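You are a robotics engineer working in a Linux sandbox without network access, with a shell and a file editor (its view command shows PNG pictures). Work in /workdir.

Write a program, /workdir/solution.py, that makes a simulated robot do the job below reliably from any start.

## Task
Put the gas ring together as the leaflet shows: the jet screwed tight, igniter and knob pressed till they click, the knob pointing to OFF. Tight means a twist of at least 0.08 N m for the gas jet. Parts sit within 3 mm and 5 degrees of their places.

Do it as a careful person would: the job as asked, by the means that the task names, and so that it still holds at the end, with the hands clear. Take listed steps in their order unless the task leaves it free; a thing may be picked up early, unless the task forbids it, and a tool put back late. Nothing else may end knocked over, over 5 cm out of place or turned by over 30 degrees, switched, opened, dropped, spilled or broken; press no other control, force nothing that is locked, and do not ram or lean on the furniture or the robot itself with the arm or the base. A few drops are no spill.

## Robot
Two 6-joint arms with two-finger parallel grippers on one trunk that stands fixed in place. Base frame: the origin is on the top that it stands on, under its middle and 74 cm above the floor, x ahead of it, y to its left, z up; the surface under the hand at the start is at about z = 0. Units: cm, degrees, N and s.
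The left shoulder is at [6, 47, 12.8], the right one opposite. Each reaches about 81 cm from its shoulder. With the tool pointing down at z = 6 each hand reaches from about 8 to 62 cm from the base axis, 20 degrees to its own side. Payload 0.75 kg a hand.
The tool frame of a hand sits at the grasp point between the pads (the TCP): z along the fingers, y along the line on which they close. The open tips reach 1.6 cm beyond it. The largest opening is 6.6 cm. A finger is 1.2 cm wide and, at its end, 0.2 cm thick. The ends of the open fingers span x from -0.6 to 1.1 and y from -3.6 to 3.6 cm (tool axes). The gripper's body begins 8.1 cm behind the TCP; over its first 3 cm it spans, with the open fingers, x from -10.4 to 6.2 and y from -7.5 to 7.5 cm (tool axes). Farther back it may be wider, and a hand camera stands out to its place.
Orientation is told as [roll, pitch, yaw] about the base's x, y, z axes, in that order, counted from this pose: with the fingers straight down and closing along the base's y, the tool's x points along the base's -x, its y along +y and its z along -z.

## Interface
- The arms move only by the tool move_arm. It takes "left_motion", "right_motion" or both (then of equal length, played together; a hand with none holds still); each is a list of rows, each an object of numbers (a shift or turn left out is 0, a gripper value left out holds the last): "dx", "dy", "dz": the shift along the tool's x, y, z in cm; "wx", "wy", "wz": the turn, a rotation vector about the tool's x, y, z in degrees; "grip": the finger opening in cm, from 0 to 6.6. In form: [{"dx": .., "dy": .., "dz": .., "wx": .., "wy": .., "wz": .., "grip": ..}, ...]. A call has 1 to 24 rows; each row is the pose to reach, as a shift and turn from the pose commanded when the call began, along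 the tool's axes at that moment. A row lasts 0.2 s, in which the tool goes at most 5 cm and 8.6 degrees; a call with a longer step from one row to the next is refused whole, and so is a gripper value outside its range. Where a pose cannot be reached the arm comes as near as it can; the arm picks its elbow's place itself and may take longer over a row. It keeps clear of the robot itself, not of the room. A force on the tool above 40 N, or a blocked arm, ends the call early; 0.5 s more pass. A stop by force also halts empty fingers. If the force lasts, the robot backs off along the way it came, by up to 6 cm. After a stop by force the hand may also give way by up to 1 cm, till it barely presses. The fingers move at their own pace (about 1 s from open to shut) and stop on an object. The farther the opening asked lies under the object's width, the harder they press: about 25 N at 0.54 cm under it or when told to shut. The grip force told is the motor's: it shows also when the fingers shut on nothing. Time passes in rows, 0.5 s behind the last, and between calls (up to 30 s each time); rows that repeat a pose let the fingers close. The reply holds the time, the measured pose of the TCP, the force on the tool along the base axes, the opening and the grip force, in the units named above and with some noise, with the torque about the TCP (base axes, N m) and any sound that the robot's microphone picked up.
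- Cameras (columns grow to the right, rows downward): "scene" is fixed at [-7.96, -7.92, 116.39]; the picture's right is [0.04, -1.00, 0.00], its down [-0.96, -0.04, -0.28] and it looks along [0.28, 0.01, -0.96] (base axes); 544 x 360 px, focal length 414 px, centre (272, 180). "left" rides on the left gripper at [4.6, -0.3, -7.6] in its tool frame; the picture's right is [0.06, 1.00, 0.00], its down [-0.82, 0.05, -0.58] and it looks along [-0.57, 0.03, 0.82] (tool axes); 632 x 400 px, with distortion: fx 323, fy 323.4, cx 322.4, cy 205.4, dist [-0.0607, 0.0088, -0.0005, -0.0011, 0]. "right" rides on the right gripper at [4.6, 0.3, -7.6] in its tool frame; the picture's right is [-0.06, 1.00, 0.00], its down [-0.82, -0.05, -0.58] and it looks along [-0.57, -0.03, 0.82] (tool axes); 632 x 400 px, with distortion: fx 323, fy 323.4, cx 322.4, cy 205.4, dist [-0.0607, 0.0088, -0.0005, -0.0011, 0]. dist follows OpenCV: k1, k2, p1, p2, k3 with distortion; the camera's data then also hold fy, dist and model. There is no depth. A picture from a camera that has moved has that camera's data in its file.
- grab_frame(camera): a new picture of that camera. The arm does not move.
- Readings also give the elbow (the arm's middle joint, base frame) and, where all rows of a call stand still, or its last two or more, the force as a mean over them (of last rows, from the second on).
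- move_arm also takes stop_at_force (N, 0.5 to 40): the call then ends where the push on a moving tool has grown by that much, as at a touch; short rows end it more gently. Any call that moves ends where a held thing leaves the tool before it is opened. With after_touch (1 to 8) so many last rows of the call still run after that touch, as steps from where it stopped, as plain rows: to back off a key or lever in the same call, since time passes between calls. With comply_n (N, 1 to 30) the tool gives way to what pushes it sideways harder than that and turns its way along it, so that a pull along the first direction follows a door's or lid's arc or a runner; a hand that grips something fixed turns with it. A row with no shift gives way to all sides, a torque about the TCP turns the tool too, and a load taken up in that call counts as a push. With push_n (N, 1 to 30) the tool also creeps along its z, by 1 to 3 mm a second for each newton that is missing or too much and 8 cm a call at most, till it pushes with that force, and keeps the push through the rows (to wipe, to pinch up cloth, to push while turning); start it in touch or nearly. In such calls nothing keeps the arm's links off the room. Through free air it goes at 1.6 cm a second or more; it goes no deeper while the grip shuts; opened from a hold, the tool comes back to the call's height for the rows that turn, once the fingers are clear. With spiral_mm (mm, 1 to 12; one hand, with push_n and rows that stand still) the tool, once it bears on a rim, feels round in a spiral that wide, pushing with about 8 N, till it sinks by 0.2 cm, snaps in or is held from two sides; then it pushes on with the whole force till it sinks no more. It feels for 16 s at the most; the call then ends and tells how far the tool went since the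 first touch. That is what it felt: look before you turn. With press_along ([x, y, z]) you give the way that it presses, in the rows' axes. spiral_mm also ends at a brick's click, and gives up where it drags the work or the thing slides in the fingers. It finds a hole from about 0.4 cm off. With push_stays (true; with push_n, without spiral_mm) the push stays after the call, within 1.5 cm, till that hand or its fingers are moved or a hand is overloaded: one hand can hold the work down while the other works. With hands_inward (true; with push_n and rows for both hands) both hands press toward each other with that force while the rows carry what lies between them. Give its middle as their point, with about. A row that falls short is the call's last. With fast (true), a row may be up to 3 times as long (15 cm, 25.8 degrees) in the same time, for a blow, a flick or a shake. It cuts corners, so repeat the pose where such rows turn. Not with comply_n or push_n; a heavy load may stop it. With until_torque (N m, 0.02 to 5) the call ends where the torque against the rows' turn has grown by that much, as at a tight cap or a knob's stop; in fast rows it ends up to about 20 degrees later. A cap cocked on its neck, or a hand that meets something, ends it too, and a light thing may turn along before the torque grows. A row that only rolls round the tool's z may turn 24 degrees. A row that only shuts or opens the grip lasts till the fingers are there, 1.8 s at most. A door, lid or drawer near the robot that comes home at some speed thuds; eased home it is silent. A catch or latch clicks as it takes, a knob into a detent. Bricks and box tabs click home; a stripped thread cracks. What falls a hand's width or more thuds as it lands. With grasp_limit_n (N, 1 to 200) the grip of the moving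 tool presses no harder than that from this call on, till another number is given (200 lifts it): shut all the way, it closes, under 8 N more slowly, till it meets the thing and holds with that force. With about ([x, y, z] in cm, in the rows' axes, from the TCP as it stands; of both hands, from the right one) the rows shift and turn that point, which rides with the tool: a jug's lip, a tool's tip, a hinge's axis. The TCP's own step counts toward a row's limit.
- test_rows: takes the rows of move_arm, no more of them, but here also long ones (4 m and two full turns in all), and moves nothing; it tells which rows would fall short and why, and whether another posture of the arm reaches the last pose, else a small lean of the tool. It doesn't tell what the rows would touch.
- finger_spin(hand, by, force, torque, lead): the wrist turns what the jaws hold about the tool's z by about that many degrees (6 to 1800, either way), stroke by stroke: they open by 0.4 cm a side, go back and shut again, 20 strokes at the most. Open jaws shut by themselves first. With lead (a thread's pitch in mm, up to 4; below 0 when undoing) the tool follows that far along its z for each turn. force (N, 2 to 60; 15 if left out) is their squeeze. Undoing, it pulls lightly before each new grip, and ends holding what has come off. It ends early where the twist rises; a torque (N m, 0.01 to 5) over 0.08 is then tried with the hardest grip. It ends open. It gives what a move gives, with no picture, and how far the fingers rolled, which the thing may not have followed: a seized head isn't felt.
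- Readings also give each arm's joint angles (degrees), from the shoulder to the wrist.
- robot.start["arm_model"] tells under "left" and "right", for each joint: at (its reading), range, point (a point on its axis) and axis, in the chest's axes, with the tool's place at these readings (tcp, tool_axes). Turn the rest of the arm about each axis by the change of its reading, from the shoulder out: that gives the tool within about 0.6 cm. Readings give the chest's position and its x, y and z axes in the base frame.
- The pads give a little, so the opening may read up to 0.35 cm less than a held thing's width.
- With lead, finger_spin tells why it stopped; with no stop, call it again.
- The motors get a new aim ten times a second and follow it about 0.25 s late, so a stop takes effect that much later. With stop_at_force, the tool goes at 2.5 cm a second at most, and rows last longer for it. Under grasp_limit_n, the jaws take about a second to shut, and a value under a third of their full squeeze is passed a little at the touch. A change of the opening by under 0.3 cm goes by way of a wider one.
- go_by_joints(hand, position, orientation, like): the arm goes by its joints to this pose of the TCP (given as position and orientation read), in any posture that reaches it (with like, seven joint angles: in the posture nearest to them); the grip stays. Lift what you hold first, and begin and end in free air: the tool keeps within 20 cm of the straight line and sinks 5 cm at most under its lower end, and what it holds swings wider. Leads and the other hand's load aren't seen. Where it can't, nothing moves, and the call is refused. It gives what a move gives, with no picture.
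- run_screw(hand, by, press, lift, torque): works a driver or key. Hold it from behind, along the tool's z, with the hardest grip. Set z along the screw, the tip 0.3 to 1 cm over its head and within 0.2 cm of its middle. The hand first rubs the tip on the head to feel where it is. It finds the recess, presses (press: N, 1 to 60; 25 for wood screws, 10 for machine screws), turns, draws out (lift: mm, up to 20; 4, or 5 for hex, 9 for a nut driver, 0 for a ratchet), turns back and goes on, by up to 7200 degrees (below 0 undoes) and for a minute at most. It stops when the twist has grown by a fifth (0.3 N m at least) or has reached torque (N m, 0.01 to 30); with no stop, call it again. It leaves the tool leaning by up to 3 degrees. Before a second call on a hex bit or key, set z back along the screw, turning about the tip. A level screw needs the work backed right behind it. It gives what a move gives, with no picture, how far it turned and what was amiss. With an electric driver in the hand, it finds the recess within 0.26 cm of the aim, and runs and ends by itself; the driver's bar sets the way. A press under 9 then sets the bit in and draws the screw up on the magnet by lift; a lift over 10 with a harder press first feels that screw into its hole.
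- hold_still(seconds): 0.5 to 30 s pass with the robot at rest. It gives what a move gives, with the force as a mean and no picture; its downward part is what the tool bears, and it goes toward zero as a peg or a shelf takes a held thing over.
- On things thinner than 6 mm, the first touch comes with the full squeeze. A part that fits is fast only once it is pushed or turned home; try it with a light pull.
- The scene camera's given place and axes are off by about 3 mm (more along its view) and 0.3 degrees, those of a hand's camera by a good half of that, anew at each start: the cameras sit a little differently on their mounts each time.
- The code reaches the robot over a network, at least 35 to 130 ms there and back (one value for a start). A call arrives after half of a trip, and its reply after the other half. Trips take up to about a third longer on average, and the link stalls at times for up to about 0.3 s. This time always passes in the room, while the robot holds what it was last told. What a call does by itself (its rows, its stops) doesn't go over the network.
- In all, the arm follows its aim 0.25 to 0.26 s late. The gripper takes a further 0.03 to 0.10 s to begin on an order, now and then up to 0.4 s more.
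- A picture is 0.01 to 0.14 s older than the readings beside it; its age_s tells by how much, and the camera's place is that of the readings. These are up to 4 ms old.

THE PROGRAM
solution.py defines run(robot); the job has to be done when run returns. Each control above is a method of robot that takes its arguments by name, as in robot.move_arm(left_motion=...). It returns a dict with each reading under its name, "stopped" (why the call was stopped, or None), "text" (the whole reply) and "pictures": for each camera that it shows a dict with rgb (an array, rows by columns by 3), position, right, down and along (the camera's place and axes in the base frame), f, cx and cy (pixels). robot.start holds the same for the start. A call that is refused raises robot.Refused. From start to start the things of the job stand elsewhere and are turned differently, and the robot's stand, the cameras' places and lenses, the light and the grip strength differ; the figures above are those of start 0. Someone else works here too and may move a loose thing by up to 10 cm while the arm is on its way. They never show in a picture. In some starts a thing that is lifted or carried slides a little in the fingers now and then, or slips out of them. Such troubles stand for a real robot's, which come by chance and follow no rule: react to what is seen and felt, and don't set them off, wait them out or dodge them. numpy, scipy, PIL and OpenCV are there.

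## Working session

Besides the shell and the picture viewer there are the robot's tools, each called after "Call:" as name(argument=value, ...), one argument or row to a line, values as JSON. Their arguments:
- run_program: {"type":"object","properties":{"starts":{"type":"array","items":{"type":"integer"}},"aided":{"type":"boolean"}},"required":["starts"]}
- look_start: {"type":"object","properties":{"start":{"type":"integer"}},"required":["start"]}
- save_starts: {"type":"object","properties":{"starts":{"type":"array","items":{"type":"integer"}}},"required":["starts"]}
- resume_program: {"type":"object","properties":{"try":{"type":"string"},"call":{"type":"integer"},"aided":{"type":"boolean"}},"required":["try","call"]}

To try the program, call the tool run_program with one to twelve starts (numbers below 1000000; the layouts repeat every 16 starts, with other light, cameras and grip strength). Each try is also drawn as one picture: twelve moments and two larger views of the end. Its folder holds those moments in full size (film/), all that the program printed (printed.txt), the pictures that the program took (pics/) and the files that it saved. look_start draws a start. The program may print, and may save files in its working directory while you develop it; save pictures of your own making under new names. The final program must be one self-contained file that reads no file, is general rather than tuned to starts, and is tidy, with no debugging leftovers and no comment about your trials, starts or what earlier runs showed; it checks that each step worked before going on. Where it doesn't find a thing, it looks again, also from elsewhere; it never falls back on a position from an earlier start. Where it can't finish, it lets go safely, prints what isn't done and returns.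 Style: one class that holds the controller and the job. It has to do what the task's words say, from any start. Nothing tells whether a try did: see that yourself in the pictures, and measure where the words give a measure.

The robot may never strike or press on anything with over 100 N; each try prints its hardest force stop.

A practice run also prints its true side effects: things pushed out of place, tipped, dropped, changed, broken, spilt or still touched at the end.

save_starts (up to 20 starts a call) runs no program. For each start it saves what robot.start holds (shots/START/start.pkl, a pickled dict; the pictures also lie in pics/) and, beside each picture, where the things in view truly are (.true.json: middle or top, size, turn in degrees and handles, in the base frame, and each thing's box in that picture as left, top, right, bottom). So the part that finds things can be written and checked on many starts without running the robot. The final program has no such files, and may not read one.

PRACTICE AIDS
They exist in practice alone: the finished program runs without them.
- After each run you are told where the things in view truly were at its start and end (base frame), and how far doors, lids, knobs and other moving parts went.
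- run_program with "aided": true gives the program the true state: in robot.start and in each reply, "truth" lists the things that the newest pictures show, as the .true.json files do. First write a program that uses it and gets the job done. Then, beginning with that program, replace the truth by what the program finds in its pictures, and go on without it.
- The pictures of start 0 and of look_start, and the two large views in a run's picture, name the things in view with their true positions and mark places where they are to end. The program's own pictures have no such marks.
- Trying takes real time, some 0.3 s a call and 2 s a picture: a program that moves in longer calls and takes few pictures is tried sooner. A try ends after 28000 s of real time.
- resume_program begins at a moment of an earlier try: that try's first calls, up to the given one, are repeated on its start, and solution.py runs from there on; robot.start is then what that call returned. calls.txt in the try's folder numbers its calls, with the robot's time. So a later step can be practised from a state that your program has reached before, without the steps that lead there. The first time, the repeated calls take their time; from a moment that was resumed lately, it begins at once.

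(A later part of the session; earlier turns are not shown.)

```bash
cd /workdir; cat src/c_models.py; cat src/b_kin.py
```

```text
# ---------------------------------------------------------------- shapes of the hand and of the parts (cm)

CAMERA_MOUNT = {"left": pose((4.67, -0.27, -7.62), rotation((-28.12, -26.45, 83.61))),
                "right": pose((4.65, 0.27, -7.60), rotation((-26.90, -28.55, 90.18)))}


def finger_solids(width, knuckles=False):
    solids = []
    for side in (1, -1):
        c = np.array([(0.85, -0.01, 1.6), (-0.146, -0.01, 1.6), (0.85, 0.15, 1.6), (-0.146, 0.15, 1.6),
                      (-3.106, 0.82, -6.5), (1.946, 2.684, -4.0), (-3.1, 2.7, -6.5), (1.9, 0.6, -4.0)])
        c = (c + (0, width / 2, 0)) * (1, side, 1)
        solids.append(block("black", c, [c[[0, 1]], c[[0, 2]], (c[1], (c[1] + 3 * c[4]) / 4), (c[2], (2 * c[2] + 3 * c[5]) / 5)]))
        if knuckles:
            corners = [(x, side * (width / 2 + y), z) for x, z, inner in ((2.5, -4.3, 0.4), (3.3, -5.4, 0.4), (3.3, -7.5, 0.6),
                                                                           (-3.1, -6.4, 0.81), (-3.1, -7.5, 0.9), (1.5, -3.6, 0.55))
                       for y in (inner, 4.2)]
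            solids.append(block("black", corners, []))
    return solids


# The base's frame: on the table under the middle of the well, x away from the knob.
DECK, WELL_FLOOR, STUB_TOP, SOCKET_TOP, SPINDLE_TOP = 6.0, 4.57, 6.28, 5.36, 7.5
SOCKET_X, SPINDLE_X, FOOT = -3.69, -12.5, 8.2
BASE_OUTLINE = rectangle(-15.5, 10.5, -11.5, 11.5)


def base_solids():
    def arc(x, y, start):
        return [(x + 1.12 * np.cos(a), y + 1.12 * np.sin(a)) for a in np.radians(start + np.arange(0, 91, 30))]

    back, front = arc(9.29, -10.33, 270) + arc(9.29, 10.33, 0), arc(-14.36, 10.33, 90) + arc(-14.36, -10.33, 180)
    mark = rectangle(-10.41, -9.86, -0.12, 0.12)
    decks = (back + [(7.2, 11.45), (7.2, -11.45)], front + [(-7.2, 11.45), (-7.2, -11.45)],
             rectangle(-7.2, 7.2, 7.2, 11.45), rectangle(-7.2, 7.2, -11.45, -7.2))
    return [
        block("white", upright(back + front, 0, WELL_FLOOR), loop(back + front, DECK)),
        lathe("white", [(7.09, WELL_FLOOR), (10.2, WELL_FLOOR), (10.2, DECK), (7.08, DECK)], rims=[0, 3], outlined=False),
        *(block("white", upright(deck, WELL_FLOOR, DECK), []) for deck in decks),
        lathe("steel", [(0, WELL_FLOOR), (1.09, WELL_FLOOR), (1.09, 5.47), (0, 5.47)]),
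        lathe("brass", [(0, 5.47), (0.37, 5.47), (0.37, 6.2), (0.29, STUB_TOP), (0, STUB_TOP)]),
        lathe("brass", [(0.38, WELL_FLOOR), (0.585, WELL_FLOOR), (0.585, SOCKET_TOP), (0.38, SOCKET_TOP)], (SOCKET_X, 0), [0, 1, 2]),
        lathe("brass", [(0, DECK), (0.81, DECK), (0.81, 6.06), (0.295, 6.06), (0.295, 7.44), (0.175, 7.56), (0, 7.56)],
              (SPINDLE_X, 0), [1, 2, 4, 5]),
        block("red", upright(mark, DECK, DECK + 0.002), loop(mark, DECK + 0.002)),
        *(lathe("black", [(0.626, DECK), (0.993, DECK), (0.993, 6.5), (0.626, 6.5)], (x, y))
          for x in (FOOT, -FOOT) for y in (FOOT, -FOOT))]


BASE = base_solids()


def support_solids():
    fin = [(8.57, 1.92), (8.57, 3.8), (8.0, 4.48), (3.8, 4.48), (3.8, 4.0), (6.2, 1.92)]
    solids = []
    for T in (turned(EZ, quarter) for quarter in (0, 90, 180, 270)):
        solids += [prism("black", rectangle(7.8, 8.58, -8.58, 8.58), 1.76, 2.53, T),
                   prism("black", fin, -0.28, 0.28, T @ turned(EX, 90)),
                   lathe("black", [(0, 0), (0.52, 0), (0.52, 1.76), (0, 1.76)], apply(T, (FOOT, FOOT, 0))[:2], [1])]
    return solids


def spot(colour, radius, z, at=(0, 0)):
    return lathe(colour, [(0, z), (radius, z), (radius, z + 0.002), (0, z + 0.002)], at, [2])


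def knob_solids():
    wall = [(1.77, 0.365), (1.65, 0.485), (-1.65, 0.485), (-1.77, 0.365), (-1.77, -0.365), (-1.65, -0.485), (1.65, -0.485), (1.77, -0.365)]
    top, pointer = rectangle(-1.65, 1.65, -0.365, 0.365), rectangle(0.295, 1.645, -0.134, 0.134)
    return [lathe("black", [(0, 0), (1.894, 0), (1.894, 0.435), (1.76, 0.66), (0, 0.66)], rims=[1, 2]),
            lathe("black", [(0, 0.66), (0.7, 0.66), (0.7, 1.55), (0, 1.55)], rims=[], outlined=False),
            block("black", upright(wall, 0.66, 2.22) + upright(top, 2.22, 2.4),
                  loop(wall, 2.22) + loop(top, 2.4) + [((*corner, 0.66), (*corner, 2.22)) for corner in wall]),
            block("white", upright(pointer, 2.4, 2.402), loop(pointer, 2.402))]


JET_BARREL = 1.22
SHAPES = {
    "gas jet": [lathe("brass", [(0, 0), (0.83, 0), (0.83, JET_BARREL), (0.62, JET_BARREL), (0.3, 1.66), (0, 1.66)], rims=[1, 2, 4]),
                lathe("black", [(0, -0.002), (0.42, -0.002), (0.42, 0), (0, 0)], rims=[1])],
    "drip bowl": [lathe("black", [(1.7, 0), (5.85, 0), (6.9, 1.5), (7.59, 1.5), (7.59, 1.63), (6.74, 1.63), (5.71, 0.13),
                                  (1.9, 0.13), (1.9, 1.6), (1.7, 1.6)], rims=[3, 4, 5, 6, 8]),
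                  spot("hole", 0.8, 0.13, (SOCKET_X, 0))],
    "igniter": [lathe("china", [(0, 0.7), (0.49, 0.7), (0.49, 2.75), (0.39, 2.85), (0, 2.85)], rims=[1, 2]),
                lathe("steel", [(0, 0), (0.31, 0), (0.31, 0.7), (0, 0.7)], rims=[1]),
                lathe("steel", [(0, 2.85), (0.105, 2.85), (0.105, 3.36), (0, 3.36)], rims=[2])],
    "burner body": [lathe("steel", [(1.16, 0), (1.6, 0), (1.6, 2.21), (3.0, 2.21), (3.0, 2.79), (2.3, 2.79), (2.3, 3.2),
                                    (2.02, 3.38), (2.02, 2.79), (1.16, 2.79)])],
    "flame crown": [lathe("brass", [(2.425, 0), (3.0, 0), (3.0, 1.22), (2.425, 1.22)])],
    "burner cover": [lathe("black", [(0, 0), (2.3, 0), (2.3, 0.65), (2.985, 0.65), (2.985, 1.17), (2.7, 1.4), (0, 1.4)], rims=[1, 3, 4])],
    "pan support": support_solids(),
    "control knob": knob_solids()}


def hold(point, width, opening, yaws=range(0, 360, 15), tilts=range(-70, 71, 5), pad=(0.35, 1.05), cost=0.0):
    """A way to grip a part: the point of it between the pads, its width there, how far the fingers open, the tool's turns
    and tilts on the part, and the tool's x and z at that point. tools are the tool's poses in the part's frame."""
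    angles, pad = list(itertools.product(yaws, tilts)), np.array([pad[0], 0, pad[1]])
    tools = np.array([pose(point, rotation(yaw * EZ) @ rotation(tilt * EY) @ TOOL_DOWN) @ pose(-pad) for yaw, tilt in angles])
    return Record(point=point, width=width, opening=opening, angles=angles, tools=tools, pad=pad, cost=cost)


ANY_TURN, ANY_TILT = range(0, 360, 15), range(-175, 181, 5)
SPINNING = hold((0, 0, 0.8), 1.66, 3.4, tilts=(0,), pad=(0, 1.05))
# In the leaflet's order. seat: the part's place in the base's frame; turns: the turns about its axis that it may have there;
# entry: how far above its seat the part first meets something; home: how far above its rest it surely has gone in.
PARTS = {
    "gas jet": Record(seat=(0, 0, 5.62), turns=ANY_TURN, entry=0.7, home=0.15,
                      holds=[SPINNING, hold((0, 0, 0.8), 1.66, 3.4, tilts=ANY_TILT, cost=0.7),
                             hold((0, 0, 0.7), 1.66, 3.4, tilts=ANY_TILT, pad=(0.35, 1.25), cost=1.2)]),
    "drip bowl": Record(seat=(0, 0, WELL_FLOOR), turns=(0,), entry=1.45, home=0.5, holds=[hold((0, 0, 1.15), 4.0, 5.6)]),
    "igniter": Record(seat=(SOCKET_X, 0, SOCKET_TOP - 0.7), turns=ANY_TURN, entry=0.7, home=0.25,
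                      holds=[hold((0, 0, 2.2), 1.0, 2.8), hold((0, 0, 2.1), 1.0, 2.8, pad=(0.35, 1.42), cost=0.5)]),
    "burner body": Record(seat=(0, 0, WELL_FLOOR), turns=ANY_TURN, entry=1.6, home=0.6, holds=[hold((0, 0, 2.7), 6.0, 6.6)]),
    "flame crown": Record(seat=(0, 0, 7.43), turns=ANY_TURN, entry=0.6, home=0.33, holds=[hold((0, 0, 0.9), 6.0, 6.6)]),
    "burner cover": Record(seat=(0, 0, 8.05), turns=ANY_TURN, entry=0.65, home=0.4, holds=[hold((0, 0, 1.1), 5.97, 6.6)]),
    "pan support": Record(seat=(0, 0, DECK + 0.12), turns=(0, 90, 180, 270), entry=0.4, home=0.2,
                          holds=[hold(apply(turned(EZ, a), (6.2, 0, 3.55)), 4.77, 6.2, (a + 90, a + 270), range(-15, 16, 5))
                                 for a in (0, 90, 180, 270)]),
    "control knob": Record(seat=(SPINDLE_X, 0, 6.2), turns=(0,), entry=1.35, home=0.25,
                           holds=[hold((0, 0, 1.4), 1.4, 3.2, (0, 180), range(-30, 31, 5)),
                                  hold((0, 0, 1.55), 1.4, 3.2, (0, 180), (-50, -45, -40, -35, 35, 40, 45, 50), cost=1.0)])}


def skin(solids, spacing):
    """Points all over the solids of revolution, and along the edges of the blocks."""
    def along(a, b):
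        return np.linspace(a, b, int(np.linalg.norm(b - a) / spacing) + 2)

    points = []
    for solid in solids:
        if solid.faces is not None:
            points += [along(a, b) for a, b in solid.lines]
            continue
        for r, z in np.vstack([along(a, b)[1:] for a, b in zip(solid.profile, np.roll(solid.profile, -1, 0))]):
            points.append(solid.at + circle(r, z, int(2 * np.pi * r / spacing) + 1))
    return np.vstack(points)


JET, BOWL, IGNITER, BODY, CROWN, COVER, SUPPORT, KNOB = PARTS
for _name, _part in PARTS.items():
    _part.solids = SHAPES[_name]
    _part.height = max(solid.high[2] for solid in _part.solids)
    _part.radius = max(solid.high[0] for solid in _part.solids)
    _part.middle = _part.height / 2 * EZ
    _part.round = len(_part.turns) > 4
    _part.skin = skin(_part.solids, 0.08 + 0.04 * _part.radius)
    _part.spheres = np.insert(skin(_part.solids, 0.5 + 0.2 * _part.radius), 3, 0.1, axis=1)

# The tilts at which each part can rest.
RESTS = {"gas jet": (0, 90, 143, 180), "drip bowl": (0,), "igniter": (0, 90), "burner body": (0, 57, 180), "flame crown": (0,),
         "burner cover": (0,), "pan support": (0,), "control knob": (0,)}
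# The tilts at which a fallen part may be set down on its way back to upright, the best first.
DETOURS = {JET: (0, 20, 90), IGNITER: (0, 90), BODY: (0, 57)}
# Further grips that serve only to take a part to a better place.
DETOUR_HOLDS = {IGNITER: [hold((0, 0, 1.8), 1.0, 2.8, tilts=range(-125, 126, 5), pad=(0.35, 1.25)),
                          hold((0, 0, 1.8), 1.0, 2.0, tilts=range(-120, 121, 10), pad=(0.35, 1.4), cost=2.0)],
                KNOB: [hold((0, 0, 1.6), 3.46, 5.2, (90, 270), range(-30, 31, 5), cost=2.0)]}
# How far above its seat a part rests before it is screwed or pressed home.
LOOSE = {JET: 0.38, IGNITER: 0.1, KNOB: 0.1}
CLICKING = (IGNITER, KNOB)
# The wrist's stroke and the length of the jet's thread in degrees, and the twist (N m) that a tight jet withstands.
STROKE, THREAD, TIGHT = 288, 1080, 0.09
# The part that guides another into its seat.
GUIDES = {BODY: BOWL, CROWN: BODY, COVER: CROWN}
# What tells how a part is turned: pairs of points on its mark and beside it.
MARKS = {BOWL: (circle(0.62, 0.13) + (SOCKET_X, 0, 0), circle(0.98, 0.13) + (SOCKET_X, 0, 0)),
         KNOB: ([(x, 0, 2.4) for x in (0.6, 0.9, 1.2, 1.5)], [(-x, 0, 2.4) for x in (0.6, 0.9, 1.2, 1.5)])}


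# ---------------------------------------------------------------- the arms

HANDS = ("left", "right")
SIDE = {"left": 1.0, "right": -1.0}
OTHER = {"left": "right", "right": "left"}
HOVER, CRUISE = 4.0, 7.5
WIDE = 6.6
PARKED, LOOKOUT = (35, 41, 22), (27, 10, 30)
# The hand's turn and lean, and the camera's distance, for the pictures of the base that calibrate an arm.
CALIBRATION_VIEWS = ((0, 10, 26), (-50, 0, 22), (-100, 15, 24), (45, 20, 22), (-25, -10, 27), (-80, -15, 23), (75, 20, 21),
                     (-50, -30, 25), (-115, -20, 22), (-15, -35, 22), (110, 25, 22), (-75, 25, 28), (20, 0, 30))
UPPER_ARM, FOREARM, HAND_LENGTH = np.array([6.0, 0.0, 30.0]), 30.0, 19.97
JOINT_LOW = np.array([-175.0, -104, 2, -175, -105, -175])
JOINT_HIGH = np.array([175.0, 70, 178, 175, 126, 175])


def shoulder(hand):
    return np.array([6.0, 47.0 * SIDE[hand], 12.8])


def arm_frames(hand, q):
    """Frames of the upper arm, the forearm, the rolled forearm, the wrist and the tool at the six joint angles q."""
    s = -SIDE[hand]
    upper = pose(shoulder(hand)) @ turned(EZ, s * q[0]) @ turned(EY, q[1])
    fore = upper @ pose(UPPER_ARM) @ turned(EY, q[2])
    rolled = fore @ pose(FOREARM * EZ) @ turned(EZ, s * q[3])
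    wrist = rolled @ turned(EY, q[4])
    return upper, fore, rolled, wrist, wrist @ turned(EZ, s * q[5]) @ pose(HAND_LENGTH * EZ)


def forward(hand, q):
    return arm_frames(hand, q)[-1]


def joints_for(hand, T):
    """Joint angles (elbow up, wrist not flipped) for a tool pose, or None beyond the arm's length."""
    s = -SIDE[hand]
    w = T[:3, 3] - HAND_LENGTH * T[:3, 2] - shoulder(hand)
    upper, span = np.linalg.norm(UPPER_ARM), np.linalg.norm(w)
    if not 2 < span < upper + FOREARM - 0.05:
        return None
    crank = np.degrees(np.arctan2(UPPER_ARM[0], UPPER_ARM[2]))
    at_shoulder = np.degrees(np.arccos((span ** 2 + upper ** 2 - FOREARM ** 2) / (2 * span * upper)))
    bend = np.degrees(np.arccos((span ** 2 - upper ** 2 - FOREARM ** 2) / (2 * upper * FOREARM)))
    q1, q2, q3 = heading(w), heading([w[2], np.hypot(w[0], w[1])]) - at_shoulder - crank, bend + crank
    M = (rotation(q1 * EZ) @ rotation((q2 + q3) * EY)).T @ T[:3, :3]
    q5 = np.degrees(np.arccos(np.clip(M[2, 2], -1, 1)))
    return np.array([s * q1, q2, q3, s * heading(M[:2, 2]), q5, s * heading([-M[2, 0], M[2, 1]])])


def friction_band(hand, q, laden):
    """Middle and half width of the band in which each joint rests beside its command (degrees):
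    gravity pulls it off, the more with a heavy part in the hand, and friction grows with that load."""
    upper, fore, rolled, wrist, tool = arm_frames(hand, q)
    outward, hang = np.cross(upper[:3, 1], EZ), np.cross(EZ, tool[:3, 2] - 0.25 * tool[:3, 0])
    elbow = 0.55 * fore[:3, 2] @ outward + 0.25 * tool[:3, 2] @ outward
    sag = np.array([0, 0.9 * np.sin(np.radians(q[1] + 11.3)) + 0.8 * elbow + 0.3 * laden, elbow + 0.7 * laden,
                    -0.55 * SIDE[hand] * hang @ rolled[:3, 2], 0.55 * hang @ wrist[:3, 1], 0])
    return sag, np.array([0.18, 0.25, 0.2, 0.18, 0.17, 0.2]) + 0.5 * np.abs(sag)


def jacobian(hand, q, point=(0, 0, 0)):
    """The step (cm, degrees) of a point of the tool for one degree of each joint."""
    T = forward(hand, q) @ pose(point)
    return np.array([difference(forward(hand, q + d) @ pose(point), T) for d in 0.01 * np.eye(6)]).T / 0.01
```

```bash
cd /workdir; cat src/g_see.py; cat exp.py; cat t95.py
```

```text
    # ------------------------------------------------------------ measuring

    def hiders(self, view, without=None):
        """What may stand between this camera and the thing named without."""
        back = inverse(view.T)
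        things = [(PARTS[name].solids, back @ T) for name, T in self.places.items() if name != without]
        things += [] if without is None else [(BASE, back @ self.base)]
        things = [(solids, T) for solids, T in things if T[2, 3] > 0 and np.hypot(*T[:2, 3]) < 1.5 * T[2, 3] + 15]
        things += [(BOARD, back @ T) for T in self.boards if without in (JET, IGNITER, KNOB)]
        load = self.load.get(view.hand)
        if load and load.name != without:
            things.append((PARTS[load.name].solids, inverse(self.mount[view.hand]) @ load.in_tool))
        return things

    def refine(self, name, T, views, spread, reaches=(8, 5, 3, 2, 2), axes=np.eye(3), pivot=None):
        """Fits a part's pose to pictures. spread: how far it may be off along and about axes.
        The pose holds for the last picture; the others may be out by the calibration's error."""
        part = PARTS[name]
        middle = pose(part.middle if pivot is None else pivot)
        start, back = T @ middle, inverse(middle)
        showing = np.eye(3) - part.round * np.outer(T[:3, 2], T[:3, 2])

        def place(x):
            return nudged(start, np.r_[axes @ x[:3], showing @ axes @ x[3:6]]) @ back

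        def in_view(number):
            camera, slack = inverse(views[number].T), slice(6 + 3 * number, 9 + 3 * number)
            return lambda x: camera @ shifted(place(x), x[slack] if number < len(views) - 1 else 0)

        spread = np.r_[spread, np.full(3 * len(views) - 3, 0.15)]
        guess = np.concatenate([np.zeros(6), *(difference(self.slid_to_fit(name, T, view, 0.45)[1], T)[:3] for view in views[:-1])])
        sights = [(view, part.solids, in_view(n), self.hiders(view, name)) for n, view in enumerate(views)]
        x, covariance, matches = fit_edges(sights, guess, lambda x: x / spread, reaches, 4.0 if part.radius > 5 else 2.5)
        return Record(T=place(x), step=x[:6], error=np.sqrt(np.diag(covariance))[:6], matches=matches, share=matches[-1].share,
                      quality=float(np.mean([match.quality for match in matches])))

    def slid_to_fit(self, name, T, view, distance):
        """The pose, up to that far from T at the same height, where the part's outline fits the picture best."""
        part, seen = PARTS[name], inverse(view.T) @ T
        radius = distance * view.lens[0, 0] / np.linalg.norm(seen[:3, 3])
        score, found = search_shift(view, part.solids, seen, radius, max(2, round(radius / 20)), self.hiders(view, name), 4.0 + part.radius / 2)
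        middle = apply(T, part.middle)
        pixel = to_pixels(view, apply(found, [part.middle]))
        return score, shifted(T, on_level(view, pixel, middle[2])[0] - middle)

    def fit_near(self, name, T, views, distance, spread):
        """The better of two fits: from T, and from where the outline has slid to, which may be the part's shadow."""
        starts = (T, self.slid_to_fit(name, T, views[-1], distance)[1])
        return max((self.refine(name, start, views, spread) for start in starts), key=lambda fit: fit.quality)

    def measure_load(self, hand, view):
        """Where the held part sits between the fingers. It can slide in them, and pitch about the line between their tips."""
        load, best = self.load[hand], Record(merit=0.0)
        tips, down = np.array([load.hold.pad[0], 0, 1.3]), unit(-view.tool[2, :3] * (1, 0, 1))
        axis, middle = load.in_tool[:3, 2], PARTS[load.name].middle
        level = wrap(heading(-down[[2, 0]]) - heading(axis[[2, 0]]))
        changes = [(0, 0, 0), *[(level, 0, 0)] * (3 < abs(level) < 25), (0, 0.35, 0), (0, 0.7, 0), (-8, 0, 0), (8, 0, 0),
                   *((0, drop, aside) for drop in (0, 0.5) for aside in (-0.45, 0.45)), (-16, 0, 0), (16, 0, 0), (0, -0.4, 0)]
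        for number, (pitch, drop, aside) in enumerate(changes):
            start = pose(tips + drop * down + aside * np.cross(EY, down)) @ turned(EY, pitch) @ pose(-tips) @ load.in_tool
            fit = self.refine(load.name, view.tool @ start, [view], (0.2, 0.08, 0.15, 1.2, 2.5, 2), (10, 7, 5, 3, 2, 2),
                              view.tool[:3, :3], apply(inverse(start), tips))
            slide = np.linalg.norm(apply(inverse(view.tool) @ fit.T, middle) - apply(load.in_tool, middle))
            doubt = 0.1 if abs(pitch) > 3 and pitch != level else 0.03 if number else 0
            fit.merit = fit.quality - 0.15 * slide - doubt - (0.08 if number and load.name == COVER else 0)
            best = max(best, fit, key=lambda fit: fit.merit)
            if best.merit > 0.75:
                break
        if best.merit < 0.2:
            raise Trouble("the %s does not show between the fingers" % load.name)
        load.in_tool = inverse(view.tool) @ best.T
        return best

    def measure_base(self, view):
        """The base's pose as this picture shows it, or None. The base's known place follows, with the parts on it."""
        camera, hiders, best = inverse(view.T), self.hiders(view), Record(T=None, merit=0.5)
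        for radius, wider in ((0, ()), (0, (20, 14)), (30, ()), (70, (14,))):
            start = self.base
            if radius:
                found = search_shift(view, BASE, camera @ start, radius, radius / 15, hiders, 10)[1]
                middle = on_level(view, view.lens[None, :2, 2], DECK)
                start = shifted(start, (on_level(view, to_pixels(view, apply(found @ inverse(start), middle)), DECK) - middle)[0])
            x, _, (match,) = fit_edges([(view, BASE, lambda x: camera @ nudged(start, x), hiders)], np.zeros(6),
                                       lambda x: x / (0.3, 0.3, 0.15, 0.3, 0.3, 0.6 + radius / 20), (*wider, 10, 6, 4, 2, 2))
            doubt = 0.05 if radius or wider else 0
            if match.count > (30 if doubt else 12) and match.share - doubt > best.merit:
                best = Record(T=nudged(start, x), merit=match.share - doubt)
            if best.merit > 0.75:
                break
        self.base_lost = best.T is None
        if not self.base_lost:
            self.move_base(on_table((*apply(best.T, (0, 0, DECK))[:2], heading(best.T[:2, 0]))))
        return best.T

    def measure_boards(self, view, point):
        """Fits the edges of the boards that lie near point."""
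        camera = inverse(view.T)
        for number, T in enumerate(self.boards):
            if np.all(np.abs(apply(inverse(T), point)[:2]) < BOARD_HALF + 6):
                x, _, (match,) = fit_edges([(view, BOARD, lambda x: camera @ T @ on_table(x), ())], np.zeros(3),
                                           lambda x: x / (0.3, 0.3, 0.7), (20, 12, 6, 3), 8.0)
                if match.count > 8:
                    self.boards[number] = T @ on_table(x)

    def move_base(self, T):
        for name, place in self.places.items():
            if self.over_base(place):
                self.places[name] = T @ inverse(self.base) @ place
        self.base = T

    def over_base(self, T):
        x, y, z = apply(inverse(self.base), T[:3, 3])
        return z > 3.5 and cv2.pointPolygonTest(np.array(BASE_OUTLINE, np.float32), (float(x), float(y)), False) > 0

    def inspect(self, name, views):
        """Measures how a part lies on the base, against the base in the same picture."""
        on_base = inverse(self.base) @ self.places[name]
        seen = self.measure_base(views[-1])
        if seen is None:
            raise Trouble("the base does not show")
        starts = [seen @ on_base, self.slid_to_fit(name, seen @ on_base, views[-1], 0.7)[1]]
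        if name in MARKS:
            starts.append(starts[-1] @ turned(EZ, marked_turns(name, starts[-1], views[-1])[0]))
        fits = [self.refine(name, T, views, (0.25, 0.25, 0.25, 3, 3, 5)) for T in starts]
        fit = max(fits, key=lambda fit: fit.quality)
        if fit.quality < (0.33 if name == COVER else 0.4):
            raise Trouble("the %s does not show where it was put" % name)
        self.places[name] = self.base @ inverse(seen) @ fit.T
        return True
import sys; sys.path.insert(0,'/workdir')
from dev import *
import copy,traceback
def f2(v): return '['+' '.join('%.2f'%x for x in np.ravel(v))+']'
class X(GasRingFitter):
    KEEP='offsets mount command command_known pushed lenses busy base wall boards places load fitted handled clicked ncall truth barred'.split()
    def __init__(s,robot):
        s.f=open('log.txt','w'); s.views=[]; s.truth={}; s.tag=''; s.ncall=0; s.t0=time.time(); s.upd(robot.start); super().__init__(robot)
    LIMIT=2700; TROUBLES=14; ntrouble=0
    def guard(s):
        if time.time()-s.t0>s.LIMIT or s.ntrouble>s.TROUBLES or os.path.exists('/workdir/STOP'): raise SystemError('dev guard')
    def log(s,*a): print(*a,file=s.f,flush=True)
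    def upd(s,r):
        for t in r.get('truth') or []: s.truth[t['name']+('L' if t['name']=='blue board' and t['centre'][1]>5 else '')]=t
    def note(s,r):
        s.ncall+=1; s.upd(r); s.guard()
        ex=[l[:230] for l in r['text'].split('\n') if not l.startswith(('left_','right_','right j','left j','chest','time','stops so','hardest','truth'))]
        if ex and 'torque grew' not in str(ex): s.log('    #%d t=%.1f'%(s.ncall,r['time_s']),ex)
        return super().note(r)
    def grab(s,camera):
        s.ncall+=1; r=s.robot.grab_frame(camera=camera); s.upd(r); s.inview=[t['name'] for t in r.get('truth') or []]; return make_view(r['pictures'][camera])
    def look(s,h):
        v=super().look(h); v.tag=s.tag; v.call=s.ncall; v.truth=copy.deepcopy(s.truth); v.inview=s.inview
        v.state=pickle.dumps(dict(base=s.base,places=s.places,fitted=s.fitted,boards=s.boards,load={k:l and (l.name,l.in_tool,l.hold.pad,l.hold.width) for k,l in s.load.items()}))
        s.views.append(pack(v)); s.last=v; return v
    def save(s):
        for v in s.views: v['tool']=forward(v['hand'],v['angles']+s.offsets[v['hand']]); v['T']=v['tool']@s.mount[v['hand']]
        pickle.dump(dict(views=s.views,base=s.base,truth=s.truth,offsets=s.offsets,mount=s.mount),open('data.pkl','wb'))
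    def true_base(s):
        c=s.truth['gas ring base']; return on_table((c['centre'][0],c['centre'][1],c['yaw']+90))@pose((1.7,0,0))
    def check(s,label):
        pickle.dump({k:getattr(s,k) for k in s.KEEP},open(f'state_{s.ncall}.pkl','wb')); s.log('CHECKPOINT',s.ncall,label,'t=%.0f real=%.0f'%(s.reply['time_s'],time.time()-s.t0))
    def restore(s,path):
        vars(s).update(pickle.load(open('/workdir/runs/'+path,'rb'))); s.upd(s.robot.start)
    def err(s,k,T):
        t=s.truth.get(k)
        if not t or T is None: return ''
        return 'err%s T%.0f/%s'%(f2(apply(T,PARTS[k].middle)-t['centre']),tilt_of(T),t['tilt'])+('' if PARTS[k].round else ' y%.0f'%wrap(heading(T[:2,0])-t['yaw']-90,90 if k==SUPPORT else 360))
    def rel(s,k):
        if k not in s.truth or 'gas ring base' not in s.truth: return ''
        t=s.truth[k]; c=s.truth['gas ring base']
        return 'TRUE %s y%s t%s'%(f2(apply(inverse(s.true_base()),t['centre'])-PARTS[k].middle-PARTS[k].seat),t['yaw']-c['yaw'],t['tilt'])
    def off(s,k,T=None):
        o=inverse(s.seat(k))@(s.places[k] if T is None else T); return 'SEEN %s y%.1f t%.1f'%(f2(apply(o,PARTS[k].middle)-PARTS[k].middle),heading(o[:2,0]),tilt_of(o))
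    def st(s,h): return '#%d F%s w%.2f'%(s.ncall,f2(s.force(h)),s.width(h))
    # wrappers
    def attempt(s,step,*a):
        s.trouble0=s.trouble; s.trouble=None; r=super().attempt(step,*a)
        if s.trouble: s.ntrouble+=1; s.log('!! TROUBLE in',step.__name__,'#%d'%s.ncall,s.trouble[:200])
        s.trouble=s.trouble or s.trouble0; return r
    def base_in_scene(s):
        T=super().base_in_scene(); s.log('scene base',T is not None and f2(T[:2,3]),'#%d'%s.ncall); return T
    def base_from_above(s,h):
        s.tag='lookout'; T=super().base_from_above(h); s.log('hand base',T is not None and f2(T[:2,3]),'#%d'%s.ncall); return T
    def steer(s,h,goal,point,*a):
        n=s.ncall; q=s.joints(h); r=super().steer(h,goal,point,*a)
        if s.laden(h) or not r and len(a)<3: s.log('     steer',r,s.ncall-n,f2(difference(s.tool(h)@pose(point),goal@pose(point))),'dq',f2(s.joints(h)-q))
        return r
    def calibrate(s):
        s.tag='calib'; super().calibrate()
        s.log('calib',f2(difference(s.base,s.true_base())) if s.truth else f2(s.base[:2,3]),f2(s.offsets['left']),f2(s.offsets['right']))
    def survey(s):
        s.tag='survey'; super().survey(); s.log('survey: wall-base %.1f boards %d'%(s.wall-s.base[1,3],len(s.boards)),'missing',[k for k in PARTS if k not in s.places])
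        for k,T in s.places.items(): s.log('   ',k,f2(T[:3,3]),s.err(k,T))
    def assemble(s,k):
        s.check(k); return super().assemble(k)
    def locate(s,k):
        s.tag='locate '+k; super().locate(k); s.log('located',k,'#%d'%s.ncall,f2(s.places[k][:3,3]),s.err(k,s.places[k]))
    def examine(s,k,g,views):
        T=super().examine(k,g,views)
        if T is None: s.log('  examine failed',k,'#%d'%s.ncall,len(views),f2(g[:3,3]),s.err(k,g))
        return T
    def tell_ends(s,T):
        s.tag='ends gas jet'; R=super().tell_ends(T); s.log('  tell_ends',f2(T[:3,2]),f2(R[:3,2]),'#%d'%s.ncall); return R
    def search(s,k,*a):
        n=s.ncall; T=super().search(k,*a); s.log('  search',k,'#%d-%d'%(n,s.ncall),T is not None and f2(T[:3,3]),s.err(k,T)); return T
    def refine(s,k,*a,**kw):
        s.fit=super().refine(k,*a,**kw); return s.fit
    def approach(s,k,plan,*a):
        s.tag='approach '+k; s.log('approach',k,plan.hand,'tilt',plan.tilt,'cost %.1f'%plan.cost,'pad',plan.hold.pad[[0,2]],'goal',f2(plan.goal[:3,3]),'T%.0f'%tilt_of(plan.goal),'real=%.0f'%(time.time()-s.t0))
        try: super().approach(k,plan,*a)
        finally: s.log('  down q%.2f'%s.fit.quality,s.err(k,s.places[k]),'miss',f2(difference(s.tool(plan.hand),s.places[k]@plan.tool)),s.st(plan.hand))
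    def measure_load(s,h,v):
        l=s.load[h]; old=l.in_tool; s.tag='held '+l.name
        try: s.fit=super().measure_load(h,v); return s.fit
        finally: s.log('  load q%.2f s%.2f'%(s.fit.quality,s.fit.share),f2(difference(l.in_tool@pose(PARTS[l.name].middle),old@pose(PARTS[l.name].middle))),s.err(l.name,v.tool@l.in_tool),s.st(h))
    def measure_base(s,v):
        old=s.base; T=super().measure_base(v); s.log('     base',T is not None and f2(difference(T,old))); return T
    def see_both(s,h):
        seen=super().see_both(h); l=s.load[h]; s.log('     ',s.off(l.name,s.base@inverse(seen)@s.tool(h)@l.in_tool),s.rel(l.name)); return seen
    def line_up(s,h,ob):
        g=super().line_up(h,ob); l=s.load[h]; s.log('  lined up',f2(difference(s.tool(h)@l.in_tool,g@l.in_tool)),s.st(h)); return g
    def lower(s,h,g):
        r=super().lower(h,g); l=s.load[h]; s.log('  lowered %.2f'%r,f2(difference(s.tool(h)@l.in_tool,g@l.in_tool)),s.st(h),s.rel(l.name)); return r
    def feel_for_seat(s,h,f):
        T=s.tool(h); super().feel_for_seat(h,f); s.log('  SPIRAL',f2(difference(s.tool(h),T)),s.st(h),s.rel(s.load[h].name))
    def press_home(s,h,ob):
        r=super().press_home(h,ob); s.log('  press_home',r,s.st(h)); return r
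    def shut_on(s,h,g):
        r=super().shut_on(h,g); s.gf=s.reply[h+'_grip_force']
        if not r: s.log('  shut_on failed',s.st(h))
        return r
    def twist_jet(s,h,*a,**k):
        r=super().twist_jet(h,*a,**k); s.log('  twist',a,'%.0f'%r[0],r[1],f2(apply(s.tool(h),SPINNING.pad)-apply(s.seat(JET),SPINNING.point)),'#%d'%s.ncall,'g%.0f'%s.gf,s.rel(JET)[15:]); return r
    def inspect(s,k,views):
        try: return super().inspect(k,views)
        finally: s.log('INSPECT',k,'#%d q%.2f'%(s.ncall,s.fit.quality),s.off(k),s.rel(k),s.in_place(k))
def dev_run(robot,state=None,upto=None):
    s=X(robot)
    try:
        if state:
            s.restore(state); s.get_ready=lambda: True
            asm=s.assemble; s.assemble=lambda k: k in s.fitted or asm(k)
        if upto:
            asm2=s.assemble; s.assemble=lambda k: list(PARTS).index(k)<=list(PARTS).index(upto) and asm2(k)
        s.run()
    except Exception: s.log(traceback.format_exc()); print(traceback.format_exc()[-600:])
    finally:
        import resource; s.log('END t=%.0f real=%.0f calls %d cpu=%.0f mem=%.0f'%(s.reply['time_s'],time.time()-s.t0,s.ncall,time.process_time(),resource.getrusage(0).ru_maxrss/1e3),len(s.fitted)); s.save()
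from rv import *
import rv,re
R={}
for run in [os.path.basename(r) for r in sorted(glob.glob('runs/050_*')+glob.glob('runs/04[3489]_*'))]:
    vs=data(run)['views']; sp=[int(m) for m in re.findall(r'SPIRAL.*#(\d+)',open(f'runs/{run}/log.txt').read())]
    for p,p2 in zip(vs,vs[1:]):
        l=pickle.loads(p['state'])['load'].get(p['hand']); l2=pickle.loads(p2['state'])['load'].get(p['hand'])
        if l and not l2 and p2['tag']=='held '+l[0] and l[0] not in CLICKING and p2['call']-p['call']<6:
            d=difference(p2['tool'],p['tool'])[:3]; y=d@p['tool'][:3,1]; out=unit((p['tool'][:3,3]-shoulder(p['hand']))*(1,1,0))
            R.setdefault((p['call']-1 in sp,l[0]),[]).append((y,d@out,d@np.cross(EZ,out),d[2],abs(out@p['tool'][:3,1])))
    rv._D.clear()
for k,r in sorted(R.items()):
    r=np.array(r); print(k,len(r),'|y| mean %.2f max %.2f'%(np.abs(r[:,0]).mean(),np.abs(r[:,0]).max()),'radial %.2f+-%.2f tang %.2f+-%.2f up %.2f'%(r[:,1].mean(),r[:,1].std(),r[:,2].mean(),r[:,2].std(),r[:,3].mean()),'align %.2f'%r[:,4].mean())
```

```bash
cd /workdir; cat src/f_plan.py
```

```text
    # ------------------------------------------------------------ planning

    def furniture(self):
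        """What stands on the table for good: the robot's own posts, the base, and the leaflet behind it."""
        posts = [(MAST + PEDESTALS, np.eye(4))]
        return posts if self.base is None else posts + [(BEHIND, self.base), (BASE, self.base)]

    def parts(self, without=None):
        return [(PARTS[name].solids, T) for name, T in self.places.items() if name != without]

    def surfaces(self, without=None):
        """What a part can lie on."""
        boards = [(BOARD + HOLDER if T[1, 3] > self.base[1, 3] else BOARD, T) for T in self.boards]
        return [(TABLE, np.eye(4))] + ([] if self.base is None else [(BASE, self.base)]) + boards + self.parts(without)

    def ground(self, name, point):
        return relief(self.surfaces(name), point, 1.45 * PARTS[name].radius + 2)

    def dropped(self, name, T):
        """The pose of the part if it falls from T and stands upright."""
        point = apply(T, PARTS[name].middle)
        return resting(name, rotation(heading(T[:2, 0]) * EZ), point, self.ground(name, point))

    def grounded(self, name):
        """The pose of a loose part, freed of the error in height: it touches what it lies on."""
        T = self.places[name]
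        points = apply(T, PARTS[name].skin)
        gap = np.min(points[:, 2] - self.ground(name, apply(T, PARTS[name].middle))(points))
        return T if abs(gap) > 0.6 or self.over_base(T) else shifted(T, -gap * EZ)

    def obstacles(self, without=None):
        return self.surfaces(without) + [(WALL, pose((0, self.wall, 0)))] + self.furniture()[:2]

    def carried(self, hand, width=None):
        """Spheres for the fingers and for what they hold."""
        spheres, load = finger_spheres(self.width(hand) if width is None else width), self.load[hand]
        return np.vstack([spheres, moved(load.in_tool, PARTS[load.name].spheres)]) if load else spheres

    def gap(self, hand, postures, carried, obstacles, mind_other_arm=False):
        spheres = np.vstack([arm_spheres(hand, q, carried) for q in postures])
        least = clearance(spheres, obstacles)
        if mind_other_arm:
            other = OTHER[hand]
            theirs = arm_spheres(other, self.joints(other), finger_spheres(self.width(other))[::6])
            least = min(least, (cdist(spheres[:, :3], theirs[:, :3]) - spheres[:, 3:] - theirs[:, 3]).min() - 1.5)
        return least

    def route(self, hand, goal, width=None):
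        """Joint angles to pass on the way to the posture goal, or None. Where it can, the way leads above all loose parts."""
        start, carried, obstacles = self.joints(hand), self.carried(hand, width), self.obstacles()

        def room(postures):
            return min(self.gap(hand, postures, carried, obstacles, True), own_room(hand, postures - self.offsets[hand], width or self.width(hand)) + 0.1)

        def lowest(q):
            spheres = arm_spheres(hand, q, carried)
            return (spheres[:, 2] - spheres[:, 3]).min()

        def free(a, b, floor, margin):
            count = int(np.abs((b - a) * (1.1, 1.1, 0.8, 0.4, 0.4, 0.2)).max() / 1.2) + 2
            wanted = min([margin] + [end - 0.15 for end, q in zip(ends, (start, goal)) if q is a or q is b])
            postures = np.linspace(a, b, count)
            return all(lowest(q) > floor for q in postures[::3]) and all(room(postures[first::4]) > wanted for first in (2, 0, 1, 3) if first < count)

        def raised(q, height, inward=0.0):
            T = forward(hand, q)
            outward = unit((T[:3, 3] - shoulder(hand)) * (1, 1, 0))
            for lean in range(0, 41, 5):
                turn = (lean if q[2] < 90 else -lean) * np.cross(outward, EZ)
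                lifted = joints_for(hand, nudged(T, np.r_[height * EZ - inward * outward, turn]))
                if joint_strain(lifted) < max(2, joint_strain(q)):
                    return lifted
            return q

        def options():
            yield []
            lifts = [max(CRUISE - lowest(q), 0) for q in (start, goal)]
            for more in ((0, 0), (3, 3), (7, 3), (3, 7), (7, 7), (12, 12)):
                first, last = (raised(q, lift + extra) for q, lift, extra in zip((start, goal), lifts, more))
                yield [first, last]
                yield [first, raised((first + last) / 2, 2, 8), last]
                yield [first, raised((first + last) / 2, 0, -7), last]
            chance = np.random.default_rng(1)
            for _ in range(80):
                first, last = (raised(q, chance.uniform(1, 12), chance.uniform(-2, 6)) for q in (start, goal))
                between = [first + (last - first) * share + chance.normal(0, (6, 0, 0, 0, 8, 25))
                           for share in np.sort(chance.uniform(0.1, 0.9, chance.integers(1, 3)))]
                yield [first, *(raised(q, chance.uniform(0, 10), chance.uniform(-6, 18)) for q in between), last]

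        ends = [room(q[None]) for q in (start, goal)]
        for floor, margin in ((CRUISE - 1.2, 1.2), (CRUISE - 1.2, 0.6), (-np.inf, 1.2), (-np.inf, 0.4)):
            for via in options():
                stops = [start, *via, goal]
                floors = [-np.inf, *[floor] * (len(via) - 1), -np.inf] if via else [floor]
                if all(joint_strain(q) < np.inf for q in via) and all(free(*leg, margin) for leg in zip(stops, stops[1:], floors)):
                    return stops[1:]
        return None

    def travel(self, hand, goal, grip=None):
        """Takes the tool through free air to the pose goal."""
        q, self.busy = joints_for(hand, goal), hand
        self.park(OTHER[hand])
        if not self.command_known[hand]:
            self.relax(hand)
        path = None if q is None else self.route(hand, q, grip)
        if path is None:
            raise Trouble("no free way for the %s arm" % hand)
        if not self.follow(hand, path, grip):
            raise Trouble("the %s arm was stopped on its way" % hand)
        if np.linalg.norm(difference(self.tool(hand), goal)[:2]) > 0.85:
            self.lose_command(hand)
            self.relax(hand)
            self.glide(hand, goal)

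    def park(self, hand, place=PARKED):
        """Takes the arm aside. True if it had to move."""
        goal = pose(np.multiply(place, (1, SIDE[hand], 1)), TOOL_DOWN)
        if np.linalg.norm(self.tool(hand)[:3, 3] - goal[:3, 3]) < 3:
            return False
        if not self.command_known[hand]:
            self.relax(hand)
        path = self.route(hand, joints_for(hand, goal))
        return path is not None and self.follow(hand, path)

    def is_barred(self, hand, T):
        """True for a tool pose much like one on the way to which the arm would have met the robot's body."""
        return any(other == hand and np.linalg.norm(difference(T, goal) / (3, 3, 6, 9, 9, 14)) < 1 for other, goal in self.barred)

    def stroke_cost(self, hand, T, rise, width, obstacles):
        """What it costs to come down by rise to the tool pose T with that opening; infinite where that cannot be done."""
        postures = [joints_for(hand, shifted(T, share * rise)) for share in (0, 0.3, 1)]
        strain = max(joint_strain(q) for q in postures)
        if strain == np.inf or self.is_barred(hand, T):
            return np.inf
        body = min(self.gap(hand, postures, np.zeros((0, 4)), obstacles), own_room(hand, postures - self.offsets[hand], width))
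        if body < 0.25:
            return np.inf
        fingers = clearance(np.vstack([moved(shifted(T, share * rise), finger_spheres(width)) for share in (0, 0.15, 0.3, 0.6)]), obstacles)
        return strain + 1.2 * ramp(0.8 - fingers, 0, 0.8) ** 2 + 2 * ramp(1.2 - body, 0, 1) ** 2 if fingers > -0.1 else np.inf

    @staticmethod
    def way_up(T):
        """The steepest way along which open fingers at T slide off what lies between them."""
        return unit(EZ - T[2, 1] * T[:3, 1])

    def plan_move(self, name, start, goals, holds=None, limit=14.0, first=False):
        """The best (or the first) hand, grasp and goal to take a part from the pose start to one of the poses goals, or None."""
        part, obstacles, options = PARTS[name], self.obstacles(name), []
        upright_goal = tilt_of(goals[0]) < 5
        for number, grip in enumerate(holds or part.holds):
            tools = start @ grip.tools
            for index in np.flatnonzero((tools[:, 2, 2] < -0.45) & (np.abs(tools[:, 2, 1]) < 0.45)):
                T, (yaw, tilt) = tools[index], grip.angles[index]
                for hand in HANDS:
                    cost = grip.cost + (max(np.degrees(np.arccos(min(-T[2, 2], 1))), abs(tilt) * upright_goal) / 25) ** 2 + 8 * T[2, 1] ** 2
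                    cost += sum(1.5 for other, way in self.tried if other == hand and abs(way @ T[:3, 1]) > 0.85)
                    if cost < limit and np.linalg.norm(T[:3, 3] - shoulder(hand)) < 80:
                        options.append(Record(cost=cost, strain=joint_strain(joints_for(hand, T)), hand=hand, hold=grip, tilt=tilt,
                                              tool=grip.tools[index], kind=(hand, number, tilt, 0 if part.round else yaw)))
        best, endings = None, {}
        for option in sorted(options, key=lambda option: option.cost + option.strain):
            if option.cost + option.strain >= limit or first and best:
                break
            if endings.get(option.kind, True):
                T = start @ option.tool
                option.cost += self.stroke_cost(option.hand, T, HOVER * self.way_up(T), option.hold.opening, obstacles)
                if option.cost < limit and option.kind not in endings:
                    endings[option.kind] = self.plan_ending(option.hand, name, option.tool, option.hold, goals)
                ending = endings.get(option.kind)
                if ending and option.cost + ending.cost < limit:
                    best, limit = option, option.cost + ending.cost
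                    best.cost, best.goal = limit, ending.goal
        return best

    def plan_ending(self, hand, name, tool, grip, goals):
        """The best goal and turn to set down a part that is held with the tool at that pose in its frame, or None."""
        part, obstacles, best = PARTS[name], self.obstacles(name), None
        options = [(goal, goal @ turned(EZ, turn)) for goal in goals for turn in part.turns]
        options = [(joint_strain(joints_for(hand, T @ tool)), goal, T) for goal, T in options
                   if (T @ tool)[2, 2] < -0.3 and abs((T @ tool)[2, 1]) < 0.3]
        for strain, goal, T in sorted(options, key=lambda option: option[0]):
            if strain >= (best.cost if best else np.inf):
                break
            cost = self.stroke_cost(hand, T @ tool, (part.entry + 2.5) * EZ, min(grip.width + 1.0, WIDE), obstacles)
            if cost < (best.cost if best else np.inf):
                best = Record(cost=cost, goal=goal, pose=T)
        return best

    def spare_places(self, name):
        """Level, free spots for a part on the base's deck and on the table, the nearest to the knob's spindle first."""
        part, others = PARTS[name], self.parts(name) + self.furniture()[:2]
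        points = [apply(self.base, (-12.2, y, 0)) for y in (4.7, -4.7) if part.radius < 3.5]
        points += sorted(self.table_cells()[::3], key=lambda point: np.linalg.norm(point - apply(self.base, (SPINDLE_X, 0, 0))))
        ring = part.skin[:, :2] * (1 + 0.5 / part.radius) @ np.eye(2, 3)
        for point in points:
            heights = relief(self.surfaces(name), point, 1.45 * part.radius + 1)(point + ring)
            T = pose((point[0], point[1], heights.max()), self.base[:3, :3])
            if np.ptp(heights) < 0.6 * (heights.min() > 5) + 0.1 and clearance(moved(T, part.spheres), others) > 1.4:
                yield shifted(T, -np.ptp(heights) * EZ)

    def plan_detour(self, name, start, seat, limit):
        """A move to a spare place from which the part can go on. A part that cannot be set upright at once is set down
        askew, so that it tips upright, or else on its side, turned another way."""
        part, spots = PARTS[name], list(itertools.islice(self.spare_places(name), 40))
        spots = [spot for n, spot in enumerate(spots) if all(np.linalg.norm(spot[:3, 3] - other[:3, 3]) > 5 for other in spots[:n:2])]
        holds = part.holds + DETOUR_HOLDS.get(name, [])
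        for tilt in DETOURS.get(name, (0,)) if tilt_of(start) > 45 else (0,):
            best, turns = None, [turned(EZ, turn) @ turned(EY, tilt) for turn in (range(0, 360, 30) if tilt or not part.round else (0,))]
            for spot in spots[:8]:
                goals = [spot @ shifted(T, -apply(T, part.skin)[:, 2].min() * EZ - apply(T, part.middle) * (1, 1, 0)) for T in turns]
                if tilt > 45 or not part.round:
                    goals = [goal for goal in goals if self.plan_move(name, goal, [seat], limit=7.5 if tilt else 4.5, first=True)]
                elif not self.plan_move(name, spot, [seat], limit=4.5, first=True):
                    continue
                best = goals and self.plan_move(name, start, goals, holds, best.cost - 0.5 if best else limit) or best
                if best and best.cost < 4:
                    break
            if best:
                return best
        return None
```

```bash
cd /workdir; grep -n "pop" runs/*/log.txt | cut -c1-220; for r in 050_start256 050_start257 032_start33; do n=$(grep -n "pop" runs/$r/log.txt | head -1 | cut -d: -f1); echo "== $r"; sed -n "$((n-12)),$((n+8))p" runs/$r/log.txt | cut -c1-260; done
```

```text
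runs/022_start2/log.txt:4:    #289 t=498.4 ['heard: pop']
runs/022_start2/log.txt:7:    #304 t=513.4 ['heard: pop']
runs/022_start2/log.txt:10:    #317 t=532.4 ['heard: pop']
runs/022_start2/log.txt:13:    #328 t=552.9 ['heard: pop']
runs/022_start2/log.txt:16:    #340 t=570.0 ['heard: pop']
runs/022_start2/log.txt:19:    #353 t=583.8 ['heard: pop']
runs/022_start2/log.txt:22:    #366 t=601.9 ['heard: pop']
runs/032_start33/log.txt:78:    #247 t=402.8 ['heard: pop']
runs/050_start256/log.txt:200:    #501 t=703.9 ['heard: pop']
runs/050_start257/log.txt:122:    #322 t=542.4 ['heard: pop']
== 050_start256
      SEEN [0.48 0.33 3.87] y0.5 t1.7 
  load q0.76 s0.91 [0.00 0.00 0.00 -0.34 -0.13 0.26]  #485 F[-0.20 3.10 -0.70] w1.27
     base [0.03 0.01 -0.10 0.02 -0.04 0.02]
      SEEN [-0.06 0.16 2.07] y-0.3 t0.7 
     steer False 8 [0.20 0.09 0.14 -0.41 -0.06 0.39] dq [0.00 0.53 -0.22 -0.74 -0.13 0.89]
  load q0.74 s0.91 [-0.00 -0.00 -0.00 0.02 0.13 -0.02]  #494 F[0.30 -0.90 -0.60] w1.27
     base [0.00 0.01 -0.13 -0.01 -0.07 -0.02]
      SEEN [0.20 0.08 1.83] y0.4 t0.4 
  lined up [-0.01 -0.05 1.79 -0.57 0.42 0.15] #495 F[0.20 0.40 0.10] w1.27
    #500 t=703.1 ['heard: snap']
  lowered 0.12 [0.04 -0.03 0.14 -0.16 -1.24 -0.02] #500 F[-0.60 -1.50 2.70] w1.27 
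  press_home True #500 F[-0.60 -1.50 2.70] w1.27
    #501 t=703.9 ['heard: pop']
     base [-0.04 -0.04 -0.13 -0.09 -0.01 -0.06]
INSPECT control knob #504 q0.85 SEEN [-0.01 0.05 0.28] y-4.6 t0.3  False
     base [0.08 -0.03 0.02 0.07 -0.05 -0.03]
INSPECT control knob #509 q0.46 SEEN [-0.02 0.10 0.25] y-5.6 t1.0  False
     base [0.00 -0.01 0.00 0.05 -0.05 0.00]
INSPECT control knob #509 q0.45 SEEN [-0.01 0.10 0.25] y-5.7 t1.0  False
located control knob #509 [24.54 -6.12 6.45] 
approach control knob right tilt 0 cost 0.1 pad [0.35 1.05] goal [24.54 -6.21 6.20] T0 real=1097
== 050_start257
      SEEN [-0.36 0.21 2.77] y15.1 t0.4 
  load q0.79 s0.91 [-0.01 -0.00 -0.01 -0.10 0.22 0.00]  #316 F[1.60 2.20 -2.00] w5.95
     base [-0.03 -0.01 0.00 -0.05 0.05 -0.01]
      SEEN [0.04 0.02 1.06] y14.9 t0.6 
  lined up [0.01 0.01 1.06 -0.15 0.59 -0.09] #316 F[1.60 2.20 -2.00] w5.95
  lowered 0.38 [0.03 0.01 0.38 0.26 0.15 -0.09] #318 F[1.80 3.00 1.10] w5.95 
    #319 t=538.1 ['the right tool went since the first touch: [-0.19, 0.12, 0.01]']
  SPIRAL [-0.18 0.17 -0.32 0.51 -1.84 -2.23] #319 F[4.20 -3.50 8.30] w5.91 
  load q0.70 s0.79 [-0.01 -0.00 0.00 0.18 2.42 0.00]  #320 F[4.20 -3.50 8.30] w5.91
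     base [-0.01 0.04 0.01 0.01 0.10 0.07]
      SEEN [-0.08 0.17 0.04] y12.6 t1.1 
  press_home True #320 F[4.20 -3.50 8.30] w5.91
    #322 t=542.4 ['heard: pop']
     base [-0.02 -0.02 0.02 0.03 0.16 -0.03]
INSPECT flame crown #324 q0.24 SEEN [-0.08 0.17 0.05] y12.6 t1.1  True
!! TROUBLE in try_part #324 the flame crown does not show where it was put
     base [0.03 -0.03 -0.06 -0.05 -0.27 -0.14]
INSPECT flame crown #328 q0.79 SEEN [0.00 -0.09 0.04] y12.6 t0.3  True
located flame crown #328 [31.58 -6.15 7.47] 
CHECKPOINT 328 burner cover t=548 real=868
located burner cover #332 [9.57 -12.65 0.12] 
== 032_start33
  down q0.65 err[-0.31 -0.02 -0.02] T0/0 miss [-0.07 -0.03 -0.08 0.34 0.29 0.17] #221 F[1.60 -2.10 -0.80] w2.81
  load q0.65 s0.86 [-0.01 0.01 -0.01 -0.22 0.03 0.18] err[-0.45 0.00 -0.11] T0/0 #224 F[0.20 0.30 -2.00] w0.86
  load q0.73 s0.90 [0.04 -0.00 -0.06 -0.08 -0.07 0.05] err[-0.18 -0.08 -0.03] T0/1 #226 F[-1.00 -0.50 1.10] w0.86
     base [0.01 -0.01 -0.00 -0.08 -0.12 0.21]
      SEEN [-0.14 -0.14 3.35] y104.5 t0.3 TRUE [-0.21 -0.20 3.36] y6.0 t1
  load q0.74 s0.90 [0.00 -0.01 -0.02 0.32 -0.25 -0.25] err[-0.13 -0.04 -0.02] T0/0 #234 F[-0.20 -0.70 -1.00] w0.86
     base [0.00 0.02 0.03 0.01 -0.00 0.01]
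      SEEN [-0.08 -0.03 1.30] y105.0 t0.6 TRUE [-0.21 -0.10 1.36] y6.0 t0
  lined up [-0.10 0.19 0.72 0.60 0.52 -0.29] #242 F[-0.10 2.20 1.20] w0.86
  lowered 0.07 [0.09 -0.04 0.07 0.00 -0.27 -0.21] #244 F[0.20 1.00 1.40] w0.86 TRUE [-0.01 -0.10 0.16] y6.0 t1
    #245 t=400.7 ['heard: snap']
  press_home True #245 F[-0.90 4.90 9.00] w0.86
    #247 t=402.8 ['heard: pop']
     base [0.03 -0.04 0.01 -0.06 -0.15 0.01]
INSPECT igniter #249 q0.80 SEEN [0.04 -0.07 0.15] y105.1 t0.7 TRUE [-0.01 0.00 0.16] y6.0 t0 True
CHECKPOINT 249 burner body t=404 real=538
located burner body #254 [12.97 -23.78 0.95] err[-0.13 -0.09 -0.06] T0/0
approach burner body right tilt 0 cost 0.0 pad [0.35 1.05] goal [31.52 -6.03 4.57] T0 real=549
  down q0.65 err[-0.14 -0.02 -0.06] T0/0 miss [-0.06 0.01 -0.08 -0.18 0.18 -0.10] #261 F[-0.10 -0.40 -0.10] w6.59
  load q0.65 s0.88 [0.01 0.00 0.01 -0.19 -0.92 -0.01] err[-0.11 -0.05 -0.05] T1/0 #264 F[0.50 0.00 -2.90] w5.83
  load q0.66 s0.88 [0.03 -0.00 -0.02 -0.16 -0.33 -0.01] err[-0.16 0.02 -0.10] T1/1 #266 F[-2.60 -3.80 -2.40] w5.83
```

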